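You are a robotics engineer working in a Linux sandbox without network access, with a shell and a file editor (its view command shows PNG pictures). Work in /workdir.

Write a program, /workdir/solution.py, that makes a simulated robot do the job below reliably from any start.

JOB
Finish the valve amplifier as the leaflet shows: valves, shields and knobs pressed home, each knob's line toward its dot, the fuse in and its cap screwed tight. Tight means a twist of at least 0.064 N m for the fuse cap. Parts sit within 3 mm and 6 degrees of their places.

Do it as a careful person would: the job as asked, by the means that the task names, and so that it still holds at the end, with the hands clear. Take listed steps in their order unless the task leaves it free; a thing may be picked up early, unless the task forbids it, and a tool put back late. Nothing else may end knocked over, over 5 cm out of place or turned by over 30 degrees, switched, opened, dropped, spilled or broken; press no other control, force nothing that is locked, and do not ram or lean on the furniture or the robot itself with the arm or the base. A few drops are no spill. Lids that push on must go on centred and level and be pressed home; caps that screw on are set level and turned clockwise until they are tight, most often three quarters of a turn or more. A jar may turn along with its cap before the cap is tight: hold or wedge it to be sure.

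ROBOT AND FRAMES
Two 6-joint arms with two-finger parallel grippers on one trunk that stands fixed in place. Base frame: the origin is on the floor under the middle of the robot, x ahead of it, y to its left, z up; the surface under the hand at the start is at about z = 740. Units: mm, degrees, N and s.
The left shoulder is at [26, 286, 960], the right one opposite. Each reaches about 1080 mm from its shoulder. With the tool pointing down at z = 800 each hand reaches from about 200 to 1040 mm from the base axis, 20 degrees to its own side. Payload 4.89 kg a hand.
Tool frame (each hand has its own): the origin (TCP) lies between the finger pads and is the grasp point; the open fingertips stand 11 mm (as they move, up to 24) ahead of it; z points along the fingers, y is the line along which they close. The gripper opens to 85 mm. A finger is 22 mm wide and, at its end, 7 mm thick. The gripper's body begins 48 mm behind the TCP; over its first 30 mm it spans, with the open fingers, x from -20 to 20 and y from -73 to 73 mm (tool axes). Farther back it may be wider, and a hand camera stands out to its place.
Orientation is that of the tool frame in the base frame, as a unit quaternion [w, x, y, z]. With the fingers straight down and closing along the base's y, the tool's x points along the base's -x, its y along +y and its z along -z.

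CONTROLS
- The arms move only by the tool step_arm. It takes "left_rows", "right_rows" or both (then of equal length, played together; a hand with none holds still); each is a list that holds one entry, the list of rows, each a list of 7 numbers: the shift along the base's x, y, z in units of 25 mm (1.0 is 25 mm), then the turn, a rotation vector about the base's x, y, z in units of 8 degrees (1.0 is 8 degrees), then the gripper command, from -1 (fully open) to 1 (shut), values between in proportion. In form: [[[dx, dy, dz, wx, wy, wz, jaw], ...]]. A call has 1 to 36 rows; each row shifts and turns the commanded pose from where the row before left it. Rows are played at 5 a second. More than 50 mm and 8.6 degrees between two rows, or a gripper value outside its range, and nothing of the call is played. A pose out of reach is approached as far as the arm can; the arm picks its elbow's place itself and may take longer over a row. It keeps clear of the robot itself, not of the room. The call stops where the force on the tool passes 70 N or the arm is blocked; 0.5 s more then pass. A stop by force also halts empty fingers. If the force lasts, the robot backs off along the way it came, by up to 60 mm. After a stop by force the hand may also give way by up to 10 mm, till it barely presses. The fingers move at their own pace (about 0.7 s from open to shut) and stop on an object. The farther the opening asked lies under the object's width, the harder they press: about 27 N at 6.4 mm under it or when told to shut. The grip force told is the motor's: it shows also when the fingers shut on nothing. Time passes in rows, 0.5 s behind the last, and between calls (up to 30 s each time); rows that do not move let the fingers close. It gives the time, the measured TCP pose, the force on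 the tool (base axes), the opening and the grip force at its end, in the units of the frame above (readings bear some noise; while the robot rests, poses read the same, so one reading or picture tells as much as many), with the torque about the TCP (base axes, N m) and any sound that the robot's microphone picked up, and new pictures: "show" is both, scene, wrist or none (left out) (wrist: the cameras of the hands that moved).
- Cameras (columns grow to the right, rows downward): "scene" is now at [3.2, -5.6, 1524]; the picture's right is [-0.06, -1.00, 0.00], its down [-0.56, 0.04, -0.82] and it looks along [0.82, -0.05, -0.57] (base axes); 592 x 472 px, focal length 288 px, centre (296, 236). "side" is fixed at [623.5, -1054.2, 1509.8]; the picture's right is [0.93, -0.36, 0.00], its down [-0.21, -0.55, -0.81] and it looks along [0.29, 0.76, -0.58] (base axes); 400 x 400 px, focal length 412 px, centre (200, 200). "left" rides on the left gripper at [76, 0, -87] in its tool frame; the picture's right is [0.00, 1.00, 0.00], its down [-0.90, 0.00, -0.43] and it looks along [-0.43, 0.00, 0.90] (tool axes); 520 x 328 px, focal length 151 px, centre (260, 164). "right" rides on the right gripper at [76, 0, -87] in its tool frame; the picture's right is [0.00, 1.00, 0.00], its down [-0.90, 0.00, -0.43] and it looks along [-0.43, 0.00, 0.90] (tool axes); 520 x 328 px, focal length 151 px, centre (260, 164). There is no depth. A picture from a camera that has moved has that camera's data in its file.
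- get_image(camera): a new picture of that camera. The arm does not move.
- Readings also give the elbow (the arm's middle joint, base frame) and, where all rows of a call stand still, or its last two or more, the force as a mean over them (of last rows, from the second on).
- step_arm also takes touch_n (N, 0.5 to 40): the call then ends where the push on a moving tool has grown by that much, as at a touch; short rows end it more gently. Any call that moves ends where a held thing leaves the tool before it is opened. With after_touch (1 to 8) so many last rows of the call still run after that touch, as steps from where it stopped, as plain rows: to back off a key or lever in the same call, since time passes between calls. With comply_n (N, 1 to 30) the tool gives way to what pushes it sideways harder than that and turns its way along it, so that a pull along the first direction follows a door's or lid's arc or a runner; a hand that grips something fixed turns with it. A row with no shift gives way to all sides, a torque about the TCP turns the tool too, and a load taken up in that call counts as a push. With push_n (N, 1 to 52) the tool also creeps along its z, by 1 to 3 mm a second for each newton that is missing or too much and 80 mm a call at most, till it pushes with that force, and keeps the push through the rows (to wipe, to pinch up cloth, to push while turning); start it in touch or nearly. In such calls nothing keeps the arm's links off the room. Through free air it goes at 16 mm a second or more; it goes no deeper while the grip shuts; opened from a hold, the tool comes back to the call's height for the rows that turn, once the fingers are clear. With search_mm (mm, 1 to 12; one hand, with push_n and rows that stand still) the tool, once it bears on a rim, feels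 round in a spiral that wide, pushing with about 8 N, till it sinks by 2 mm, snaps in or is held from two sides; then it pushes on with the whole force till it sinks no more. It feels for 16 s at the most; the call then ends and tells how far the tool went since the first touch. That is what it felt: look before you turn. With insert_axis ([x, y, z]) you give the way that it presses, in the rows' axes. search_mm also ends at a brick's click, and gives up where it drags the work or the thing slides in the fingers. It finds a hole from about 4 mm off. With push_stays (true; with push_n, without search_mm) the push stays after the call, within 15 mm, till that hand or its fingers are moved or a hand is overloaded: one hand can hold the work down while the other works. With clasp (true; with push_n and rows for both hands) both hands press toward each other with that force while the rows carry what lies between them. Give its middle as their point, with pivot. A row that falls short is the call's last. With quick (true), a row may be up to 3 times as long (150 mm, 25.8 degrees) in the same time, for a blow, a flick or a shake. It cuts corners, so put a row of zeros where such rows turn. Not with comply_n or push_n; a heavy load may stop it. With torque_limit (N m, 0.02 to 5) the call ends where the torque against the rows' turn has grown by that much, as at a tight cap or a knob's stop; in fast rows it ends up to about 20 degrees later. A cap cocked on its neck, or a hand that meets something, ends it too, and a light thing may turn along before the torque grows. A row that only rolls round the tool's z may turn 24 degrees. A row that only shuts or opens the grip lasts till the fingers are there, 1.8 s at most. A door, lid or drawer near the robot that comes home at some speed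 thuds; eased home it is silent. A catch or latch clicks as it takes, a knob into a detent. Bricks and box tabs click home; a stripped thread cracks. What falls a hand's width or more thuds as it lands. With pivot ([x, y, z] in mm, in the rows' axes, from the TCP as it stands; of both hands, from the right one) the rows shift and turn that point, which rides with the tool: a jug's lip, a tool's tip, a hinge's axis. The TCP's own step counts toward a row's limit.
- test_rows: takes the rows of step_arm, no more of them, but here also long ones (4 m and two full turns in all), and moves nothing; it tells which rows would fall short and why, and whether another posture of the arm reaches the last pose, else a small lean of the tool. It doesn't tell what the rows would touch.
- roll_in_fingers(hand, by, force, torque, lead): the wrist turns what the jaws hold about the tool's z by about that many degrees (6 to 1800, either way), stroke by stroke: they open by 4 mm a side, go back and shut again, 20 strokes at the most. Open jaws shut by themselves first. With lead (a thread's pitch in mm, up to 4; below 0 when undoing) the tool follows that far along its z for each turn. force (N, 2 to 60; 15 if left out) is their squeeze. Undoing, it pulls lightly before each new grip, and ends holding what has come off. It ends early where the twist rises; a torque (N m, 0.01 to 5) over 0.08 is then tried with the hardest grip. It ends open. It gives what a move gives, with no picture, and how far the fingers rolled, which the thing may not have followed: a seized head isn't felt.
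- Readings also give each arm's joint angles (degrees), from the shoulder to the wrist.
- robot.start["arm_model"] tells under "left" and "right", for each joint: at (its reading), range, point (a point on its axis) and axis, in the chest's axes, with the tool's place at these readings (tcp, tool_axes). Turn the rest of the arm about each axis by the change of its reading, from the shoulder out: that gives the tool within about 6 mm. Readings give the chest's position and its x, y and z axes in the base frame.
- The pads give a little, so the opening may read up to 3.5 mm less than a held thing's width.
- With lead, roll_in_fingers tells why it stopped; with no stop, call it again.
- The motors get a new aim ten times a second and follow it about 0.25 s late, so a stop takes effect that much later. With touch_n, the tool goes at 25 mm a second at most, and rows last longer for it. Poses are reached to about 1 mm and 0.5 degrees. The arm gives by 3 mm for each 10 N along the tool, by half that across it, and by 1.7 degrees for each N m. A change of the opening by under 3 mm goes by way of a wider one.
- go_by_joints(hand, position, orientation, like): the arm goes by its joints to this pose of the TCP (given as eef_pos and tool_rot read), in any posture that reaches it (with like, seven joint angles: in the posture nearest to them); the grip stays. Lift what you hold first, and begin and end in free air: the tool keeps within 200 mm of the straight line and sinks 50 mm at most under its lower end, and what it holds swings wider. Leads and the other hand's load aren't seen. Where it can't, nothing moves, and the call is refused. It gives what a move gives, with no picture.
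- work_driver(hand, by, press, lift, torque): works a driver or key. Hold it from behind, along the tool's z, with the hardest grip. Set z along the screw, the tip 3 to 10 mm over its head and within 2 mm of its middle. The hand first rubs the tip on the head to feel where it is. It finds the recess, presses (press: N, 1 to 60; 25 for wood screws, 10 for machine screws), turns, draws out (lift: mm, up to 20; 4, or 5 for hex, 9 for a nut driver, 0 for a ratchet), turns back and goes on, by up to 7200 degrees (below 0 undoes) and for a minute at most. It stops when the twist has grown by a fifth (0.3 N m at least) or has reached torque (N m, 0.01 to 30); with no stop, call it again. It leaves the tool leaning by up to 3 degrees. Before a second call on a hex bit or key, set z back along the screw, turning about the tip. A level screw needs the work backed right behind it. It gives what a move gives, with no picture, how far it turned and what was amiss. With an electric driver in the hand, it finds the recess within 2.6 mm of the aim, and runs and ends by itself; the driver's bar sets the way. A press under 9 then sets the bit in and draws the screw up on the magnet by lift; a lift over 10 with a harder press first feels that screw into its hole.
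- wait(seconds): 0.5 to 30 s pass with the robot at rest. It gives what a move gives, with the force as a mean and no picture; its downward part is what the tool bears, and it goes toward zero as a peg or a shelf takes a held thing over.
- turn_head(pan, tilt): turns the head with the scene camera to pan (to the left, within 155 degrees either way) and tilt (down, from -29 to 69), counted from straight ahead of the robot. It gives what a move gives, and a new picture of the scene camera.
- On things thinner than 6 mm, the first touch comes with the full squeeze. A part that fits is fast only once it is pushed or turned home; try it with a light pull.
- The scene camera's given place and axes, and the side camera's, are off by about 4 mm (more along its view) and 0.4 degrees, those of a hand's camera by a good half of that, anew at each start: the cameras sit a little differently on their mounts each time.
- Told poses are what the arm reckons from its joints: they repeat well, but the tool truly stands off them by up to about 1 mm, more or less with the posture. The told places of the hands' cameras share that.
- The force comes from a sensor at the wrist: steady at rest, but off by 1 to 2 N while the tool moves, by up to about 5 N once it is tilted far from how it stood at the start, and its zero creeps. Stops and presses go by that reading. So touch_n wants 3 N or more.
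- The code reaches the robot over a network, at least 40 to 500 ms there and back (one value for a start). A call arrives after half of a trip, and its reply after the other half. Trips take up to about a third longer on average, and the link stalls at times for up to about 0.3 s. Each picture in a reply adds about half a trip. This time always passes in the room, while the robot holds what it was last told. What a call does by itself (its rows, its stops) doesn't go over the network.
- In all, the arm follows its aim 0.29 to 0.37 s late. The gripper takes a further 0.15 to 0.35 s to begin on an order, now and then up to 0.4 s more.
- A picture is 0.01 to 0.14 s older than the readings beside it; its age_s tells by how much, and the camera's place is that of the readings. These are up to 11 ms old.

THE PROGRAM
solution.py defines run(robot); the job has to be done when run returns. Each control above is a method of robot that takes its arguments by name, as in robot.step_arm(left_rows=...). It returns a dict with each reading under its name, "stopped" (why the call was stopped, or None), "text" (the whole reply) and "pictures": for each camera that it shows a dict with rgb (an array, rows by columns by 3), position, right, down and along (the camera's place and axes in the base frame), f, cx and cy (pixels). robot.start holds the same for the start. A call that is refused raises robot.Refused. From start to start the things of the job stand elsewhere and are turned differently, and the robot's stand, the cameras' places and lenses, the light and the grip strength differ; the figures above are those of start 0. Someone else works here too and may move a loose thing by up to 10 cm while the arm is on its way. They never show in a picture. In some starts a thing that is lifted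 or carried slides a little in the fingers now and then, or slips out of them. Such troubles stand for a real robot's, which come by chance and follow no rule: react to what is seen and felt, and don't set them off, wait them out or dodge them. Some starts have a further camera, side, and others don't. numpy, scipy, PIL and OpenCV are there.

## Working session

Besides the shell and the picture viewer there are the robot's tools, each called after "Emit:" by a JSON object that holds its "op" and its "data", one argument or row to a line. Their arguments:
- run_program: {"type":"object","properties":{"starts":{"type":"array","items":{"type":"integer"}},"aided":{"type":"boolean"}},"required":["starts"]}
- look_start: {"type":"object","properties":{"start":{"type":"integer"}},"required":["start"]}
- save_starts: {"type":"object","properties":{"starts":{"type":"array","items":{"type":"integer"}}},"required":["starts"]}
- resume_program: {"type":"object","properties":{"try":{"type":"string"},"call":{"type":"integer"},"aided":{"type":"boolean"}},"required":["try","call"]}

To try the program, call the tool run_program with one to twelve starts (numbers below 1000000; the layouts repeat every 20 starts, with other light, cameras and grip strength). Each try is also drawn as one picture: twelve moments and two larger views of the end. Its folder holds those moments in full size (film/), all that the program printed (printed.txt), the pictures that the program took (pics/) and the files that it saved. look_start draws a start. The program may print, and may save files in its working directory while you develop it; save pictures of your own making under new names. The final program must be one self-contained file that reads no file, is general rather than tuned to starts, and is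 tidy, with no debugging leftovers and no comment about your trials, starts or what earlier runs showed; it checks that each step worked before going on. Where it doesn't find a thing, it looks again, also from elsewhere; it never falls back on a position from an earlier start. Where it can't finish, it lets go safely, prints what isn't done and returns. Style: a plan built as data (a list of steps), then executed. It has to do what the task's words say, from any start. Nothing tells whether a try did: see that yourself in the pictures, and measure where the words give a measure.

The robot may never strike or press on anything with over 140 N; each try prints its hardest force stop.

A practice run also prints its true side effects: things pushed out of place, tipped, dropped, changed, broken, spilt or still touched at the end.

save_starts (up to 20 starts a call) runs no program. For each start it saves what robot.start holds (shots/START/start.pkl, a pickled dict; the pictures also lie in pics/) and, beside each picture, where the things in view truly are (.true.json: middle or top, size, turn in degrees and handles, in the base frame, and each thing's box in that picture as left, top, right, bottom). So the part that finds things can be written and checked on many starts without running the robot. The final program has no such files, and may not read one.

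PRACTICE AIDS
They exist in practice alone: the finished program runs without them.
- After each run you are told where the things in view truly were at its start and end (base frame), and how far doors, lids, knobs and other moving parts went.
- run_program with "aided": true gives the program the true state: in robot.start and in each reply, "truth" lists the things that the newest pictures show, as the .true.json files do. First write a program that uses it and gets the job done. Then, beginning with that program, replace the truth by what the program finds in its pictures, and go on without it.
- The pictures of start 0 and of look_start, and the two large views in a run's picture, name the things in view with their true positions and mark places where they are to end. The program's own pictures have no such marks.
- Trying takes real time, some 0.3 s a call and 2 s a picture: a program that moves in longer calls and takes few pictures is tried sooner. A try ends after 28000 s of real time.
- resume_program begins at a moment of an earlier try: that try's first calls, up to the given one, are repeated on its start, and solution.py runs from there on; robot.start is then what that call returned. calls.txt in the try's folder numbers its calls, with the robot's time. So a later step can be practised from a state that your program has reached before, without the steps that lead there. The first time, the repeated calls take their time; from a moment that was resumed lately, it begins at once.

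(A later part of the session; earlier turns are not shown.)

View /workdir/runs/024_start323/film.png

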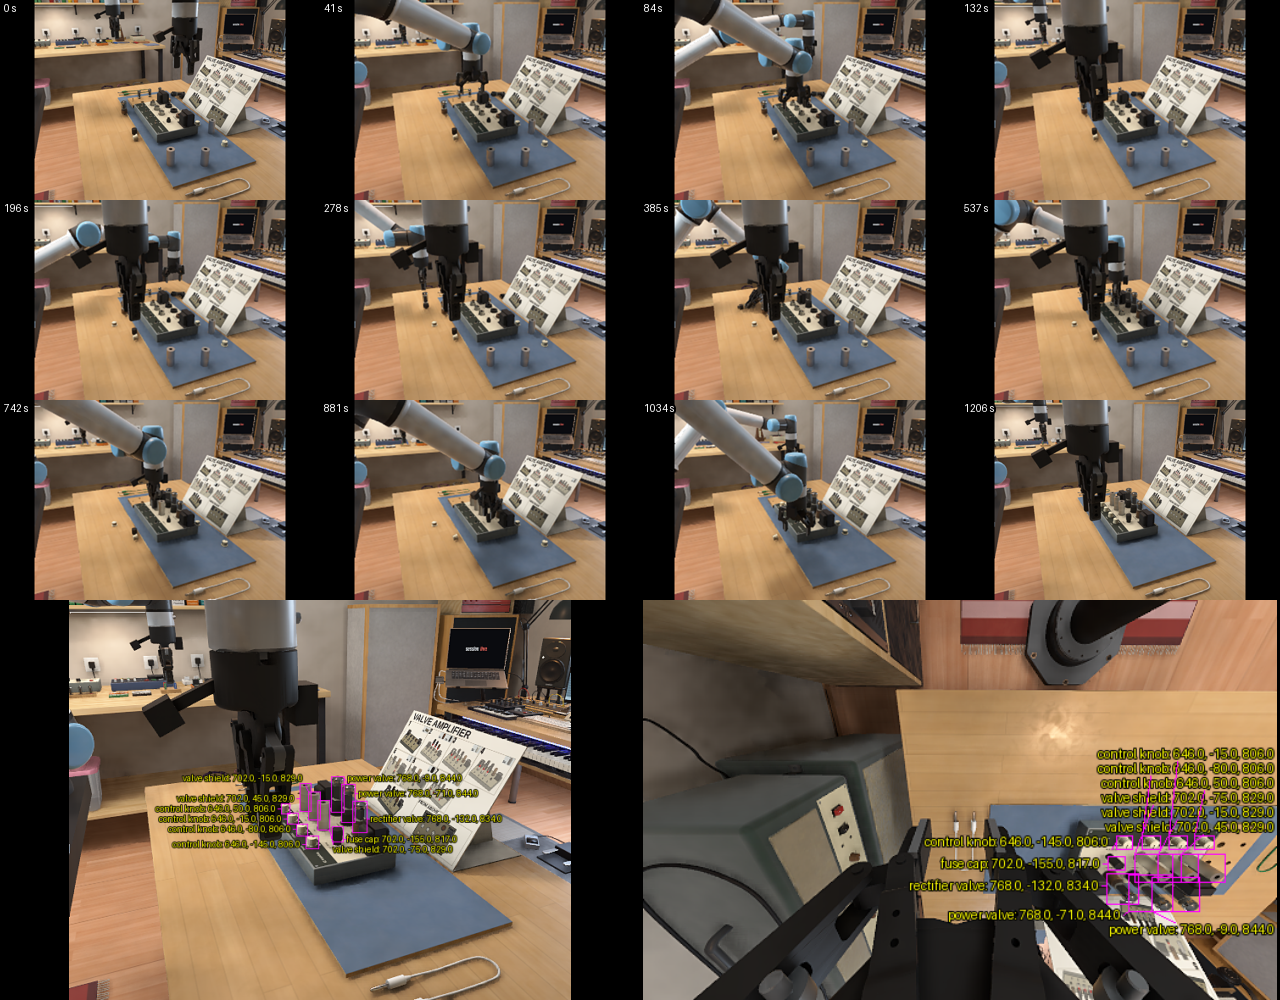

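```bash
cd /workdir; sed -n 1,45p src/10_geometry.py; cat src/45_network.py src/50_travel.py; head -c 500 src/99_weights.py; echo; tail -c 200 src/99_weights.py; grep -n -i -E "open\(|pickle|truth|start [0-9]|trial|debug|todo|run [0-9]" solution.py | cut -c1-100 | grep -v '^[0-9]*:[^ ]*$' | head
```

```text
"""Finishes the valve amplifier: valves, shields, fuse, fuse cap and knobs, in the leaflet's order.

The hand cameras are calibrated on the chassis' printed plate. A small network marks the two ends of
every part in their pictures, and several views give each part's pose. A planner with a model of
the arms and the table picks collision-free grips; parts that lie, or that the fitting hand can't
reach, are first set down on a free spot. Units are mm, degrees, N and s.
"""
import base64
import io
import itertools
import lzma
from contextlib import suppress
from dataclasses import dataclass, field, replace
from functools import lru_cache
from typing import Callable, NamedTuple

import cv2
import numpy as np
from scipy.optimize import least_squares
from scipy.spatial.transform import Rotation
from scipy.special import expit

# ---------------------------------------------------------------------------------- geometry

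X, Y, Z = np.eye(3)
DOWN = np.diag([-1.0, 1.0, -1.0])
SKY_Z = 1060.0        # nothing on the bench stands this high
norm = np.linalg.norm


class Trouble(Exception):
    """A step didn't work; the message tells how."""


class NoWay(Trouble):
    """An arm has no clear path to a pose, and hasn't moved."""


def unit(v):
    return v / (norm(v, axis=-1, keepdims=True) + 1e-12)


def wrap(degrees):
    return (degrees + 180) % 360 - 180

# ------------------------------------------------------------------------- the part detector

PIXEL = 1.15          # mm per pixel of the detector's picture
LAYERS = {"a1": (9, 14, 24), "a2": (9, 24, 24), "b1": (9, 24, 40), "b2": (9, 40, 40), "c1": (9, 40, 48),
          "c2": (9, 48, 48), "c3": (9, 48, 48), "u1": (1, 48, 160), "d": (9, 40, 40), "u2": (1, 40, 96),
          "e": (9, 24, 24), "out": (1, 24, 14)}


@lru_cache(None)
def weights():
    """Each layer's kernel and bias, unpacked from WEIGHTS."""
    data, layers = io.BytesIO(lzma.decompress(base64.b85decode("".join(WEIGHTS.split())))), {}
    for name, shape in LAYERS.items():
        scale, bias = np.frombuffer(data.read(4 * shape[2]), np.float16).astype(np.float32).reshape(2, -1)
        layers[name] = np.frombuffer(data.read(int(np.prod(shape))), np.int8).reshape(shape) * scale, bias
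    return layers


def layer(name, x, spacing=1):
    """A linear 1 x 1 convolution, or a rectified 3 x 3 one with its taps that far apart."""
    kernel, bias = weights()[name]
    if len(kernel) == 1:
        return x @ kernel[0] + bias
    rows, columns = x.shape[:2]
    x = np.pad(x, ((spacing, spacing), (spacing, spacing), (0, 0)))
    total = np.tile(bias, (rows, columns, 1))
    for tap, (i, j) in zip(kernel, itertools.product((0, spacing, 2 * spacing), repeat=2)):
        total += x[i:i + rows, j:j + columns] @ tap
    return np.maximum(total, 0)


def end_maps(rgb, slopes):
    """How likely a part's end is at each place of a picture seen from above, at half its resolution:
    rows by columns by kind by (foot, top). slopes gives the line of sight at each place."""
    def blocks(x):
        return x.reshape(len(x) // 2, 2, -1, 2, x.shape[2]).swapaxes(1, 2)

    def spread(x):
        return x.reshape(*x.shape[:2], 2, 2, -1).swapaxes(1, 2).reshape(2 * len(x), 2 * x.shape[1], -1)

    x = blocks((np.clip(rgb / 255, 0, 1) - 0.45) * 3)
    a = layer("a2", layer("a1", np.dstack([x.reshape(*x.shape[:2], -1), slopes]).astype(np.float32)))
    b = layer("b2", layer("b1", blocks(a).max((2, 3))))
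    c = layer("c1", blocks(b).max((2, 3)))
    c = c + layer("c2", c, 2)
    c = c + layer("c3", c, 4)
    b = layer("d", b + spread(layer("u1", c)))
    a = layer("e", a + spread(layer("u2", b)))
    return expit(layer("out", a)).reshape(*a.shape[:2], len(KINDS), 2)


class Marks(NamedTuple):
    """Lines of sight to ends of parts, with the view each is from and how well it suits each kind."""
    view: np.ndarray
    end: np.ndarray
    origin: np.ndarray
    ray: np.ndarray
    scores: np.ndarray

    def where(self, chosen):
        return Marks(*(column[chosen] for column in self))

    def offsets(self, ends):
        """The vector from each line to its own end of a part, given as (foot, top)."""
        v = ends[..., self.end, :] - self.origin
        return v - (v * self.ray).sum(-1, keepdims=True) * self.ray

    def support(self, kind, ends, spread=2.5):
        """How much each mark speaks for a part with these ends."""
        return self.scores[:, KINDS.index(kind)] * np.exp(-0.5 * (self.offsets(ends) ** 2).sum(-1) / spread ** 2)


def sector_marks(view, frame):
    """The marks in the 45 degree sector that lies along x of a level frame under the camera. The view
    is first redrawn as seen from above on that frame's plane."""
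    def in_sector(points):
        return abs(points[..., 1]) <= np.tan(np.pi / 8) * points[..., 0]

    height = view.camera.p[2] - frame.p[2]
    cells = ground_grid((0, -height), (SLANT * height, height), 8, 0)
    cells = cells[in_sector(cells + X * 8) & view.shows(view.project(frame.at(cells)), 60)]
    if len(cells) == 0:
        return
    low = cells[:, :2].min(0) - 36
    size = np.ceil((cells[:, :2].max(0) + 36 - low) / (8 * PIXEL)) * 8 * PIXEL
    grid = ground_grid(low, low + size - PIXEL / 2, PIXEL, 0)
    sights = grid[::2, ::2] + (PIXEL / 2, PIXEL / 2, -height)
    maps = end_maps(view.sample(view.project(frame.at(grid))), sights[..., :2] / height)
    for end in (0, 1):
        total = maps[..., end].sum(2)
        peaks = (total > 0.1) & (total == cv2.dilate(total, np.ones((5, 5))))
        for i, j in np.argwhere(peaks[2:-2, 2:-2]):
            near = np.s_[i:i + 5, j:j + 5]
            ray = unit(np.tensordot(np.maximum(total[near] - 0.3 * total[i + 2, j + 2], 0), sights[near]))
            if in_sector(ray):
                yield end, *frame.R @ ray, *maps[i + 2, j + 2, :, end]


def detect(view, z):
    """The marks in a view of parts at about height z."""
    eye = view.camera.p
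    frames = [level((*eye[:2], z), bearing) for bearing in range(0, 360, 45)]
    found = np.reshape([mark for frame in frames for mark in sector_marks(view, frame)], (-1, 4 + len(KINDS)))
    end, scores = found[:, 0].astype(int), found[:, 4:]
    scores[end == 1, :2] = scores[end == 1, :2].sum(1, keepdims=True)      # both octal valves have the same top
    return Marks(np.full(len(end), id(view)), end, np.tile(eye, (len(end), 1)), found[:, 1:4], scores)


# ------------------------------------------------------------------------------ path planning

CAMERA = np.array([76.0, 0.0, -87.0])
CROSSING_Z = 868.0    # over the tallest part that may stand on the mat


def path_room(bench, arm, start, poses):
    """The least clearance of the arm and its load along a path; negative if it can't be followed."""
    poses = [pose for a, b in zip([start] + poses, poses) for pose in between(a, b, 20, 9)]
    postures = [arm.posture(pose) for pose in poses]
    if None in postures or max(abs(np.diff([0] + [p[0] - postures[0][0] for p in postures]))) > 60:
        return -99.0
    opening = max(arm.opening, arm.load.part.kind.width) if arm.load else arm.opening
    shape = [arm.shape(pose, opening) for pose in poses]
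    if arm.load:
        shape += [carried(pose, arm.load.shape) for pose in poses]
    return clearance(np.vstack(shape), np.vstack([bench.floors(), bench.obstacles(arm.load and arm.load.part)]))


def pulled_in(arm, pose):
    """The pose, moved toward the shoulder if it is out of reach."""
    inward = unit((arm.base - pose.p) * (1, 1, 0))
    return next((near for near in (pose.shifted(inward * by) for by in range(0, 250, 10)) if arm.posture(near)), pose)


def leg(bench, arm, start, goal):
    """Poses, one a row, that take the arm up, across and down to the goal clear of everything; None
    if there are none."""
    ends = min(path_room(bench, arm, pose, [pose]) for pose in (start, goal))
    twist = roll_between(start, goal)
    rolls = [arm.posture(pose) for pose in (start, goal)]
    if None not in rolls:
        twist += 360 * round((rolls[0][0] - rolls[1][0] - twist) / 360)
    shape = np.vstack([hand_shape(round(arm.opening))] + ([arm.load.shape] if arm.load else []))
    lowest = [max(pose.p[2], (CROSSING_Z - (shape[:, :3] @ pose.R[2] - shape[:, 3]).min())
                  * (norm((goal.p - start.p)[:2]) > 50)) for pose in (start, goal)]
    bows = [0 * Z, -60 * bench.leaflet.R[:, 1], 70 * Z, 110 * unit((arm.base - goal.p) * (1, 1, 0)) + 40 * Z]
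    best = (-99.0, None)
    for rise, bow in itertools.product((None, 0, 30, 65, 110, 170, 240), bows):
        up, over = (pulled_in(arm, pose.shifted(Z * ((z if rise is None else max(lowest) + rise) - pose.p[2])))
                    for pose, z in zip((start, goal), lowest))
        across = between(up, over, min(32, norm(over.p - up.p) / 9 + 1) if bow.any() else 45, twist=twist)
        across = [pulled_in(arm, pose.shifted(bow * np.sin(np.pi * (i + 1) / len(across))))
                  for i, pose in enumerate(across)]
        poses = ((between(start, up) + [up] if up.p[2] > start.p[2] + 1 else []) + across
                 + ([over] + between(over, goal, 35) if over.p[2] > goal.p[2] + 1 else []))
        poses[-1] = goal
        poses = [pose for a, b in zip([start] + poses, poses) for pose in between(a, b, 49, 8.55)]
        gap = path_room(bench, arm, start, poses)
        if gap >= min(18, ends - 1) and gap > -99:
            return poses
        best = max(best, (gap, poses), key=lambda option: option[0])
    return best[1] if best[0] >= min(4, ends - 3) else None


def route(bench, arm, goal):
    """A clear path to the goal, if need be by way of a place high over the bench."""
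    if poses := leg(bench, arm, arm.pose, goal):
        return poses
    for x, y in itertools.product((560.0, 460.0, 680.0), (arm.pose.p[1], goal.p[1], 300.0 * arm.side)):
        over = Pose(np.array([x, y, 1080.0]), DOWN)
        if (first := leg(bench, arm, arm.pose, over)) and (second := leg(bench, arm, over, goal)):
            return first + [over] + second
    raise NoWay(f"no clear way for the {arm.name} arm")


def camera_pose(place, yaw=0.0, lean=np.zeros(3)):
    """The tool pose that puts the hand's camera at a place."""
    R = turn(lean) @ turn(Z * yaw) @ DOWN
    return Pose(place - R @ CAMERA, R)


def in_sight(pose, points, solids):
    """Whether the hand's camera, at a tool pose, would have a clear look at the points."""
    x, y, z = (pose.local(points) - CAMERA).T
    return ((x < 0.3 * z) & (-x < 0.52 * z) & (abs(y) < z)).all() and open_to(pose.at(CAMERA), points, solids, 1).all()


def viewpoint(bench, arm, place, part=None, yaws=range(-135, 136, 45), leans=(0 * Y, -18 * Y, -35 * Y)):
    """A free tool pose with the camera near a place and the part, if any, in sight; None if there is none."""
    def awkwardness(option):
        *shift, yaw, lean = option
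        return norm(shift) + norm(lean) + 0.1 * abs(yaw) + 0.1 * abs(wrap(yaw - arm.pose.yaw - 180))

    steps = range(-120, 121, 30)
    if part:
        solids, ends = screens(bench, part), part.ends[int(part.upright):]
    for *shift, yaw, lean in sorted(itertools.product(steps, steps, (0, 30, 70, 130), yaws, leans), key=awkwardness):
        pose = camera_pose(place + shift, yaw, lean)
        if (arm.posture(pose) and (not part or in_sight(pose, ends, solids))
                and path_room(bench, arm, pose, [pose]) > 16):
            return pose
    return None


# The detector's weights: for each layer its scales, biases and whole-number kernel, compressed.
WEIGHTS = """
{Wp48S^xk9=GL@E0stWa8~^|S5YJf5;h?zh{r~_+hy%-%>Sa5>t`M0?WARsIS(%e&Y}-e^94O!=@A3=*$KH2V^TT_HH-enUCjnD*@)^%O(SN<Owhd%Fd}2
7@??Hm6e4SAAy1(nl?hzg(BSs<G1p(D|_)dB3pP*qRWJ4mLc=|U9V+8*!C{~`%7Vo<+vz)g?L)^|iaF|&%)sQ1WP)AoIW>BoVe2Q~{Xf&I2)lMaIFUtLHA
}hR7-`8N->BJ{&+)kineLlTdub!5R6*|%1HNAt_^Z?gn93@ssj-nfh^j%pyH@+i$PVT&4Jiy4MWOf}|g2N^35QQMYn|)|GIPPmF%aim~9ZuZ~Q3BZh1OFj
3N&^B!OopH6?t)3+rf9H*e-Ap46aea}W
(<+#&&b4P<XZ@MtJLdmZs3IwSAPG`V^$E7f0np6lZl@&(h
^INP=g9M=as4=1!KW8Srgk6-l?KOv>zvFZMn;iCX-U>C9bXSGKsil?~DsEHl}`CE1oFzTNDeO{0^^TG5j{isJn}9f=o{h;s<HMZaw)8fDM`!oDAU?(nvu0
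0Ee;1lY$1@kUVVvBYQl0ssI200dcD
"""
```

```bash
cd /workdir && cmp solution.py runs/024_start326/solution.py && cmp solution.py runs/022_start300/solution.py && echo "solution.py is the file that was tried" && grep -c "finished" runs/022_*/printed.txt runs/024_*/printed.txt | grep -c ":1"; grep -h "Couldn't" runs/022_*/printed.txt runs/024_*/printed.txt
```

```text
solution.py is the file that was tried
24
Couldn't fit the right power valve: the power valve slipped out of the fingers.
Couldn't fit the right power valve: the power valve slipped out of the fingers.
Couldn't fit the shield V2: the valve shield slipped out of the fingers.
Couldn't fit the bass knob: the control knob slipped out of the fingers.
```

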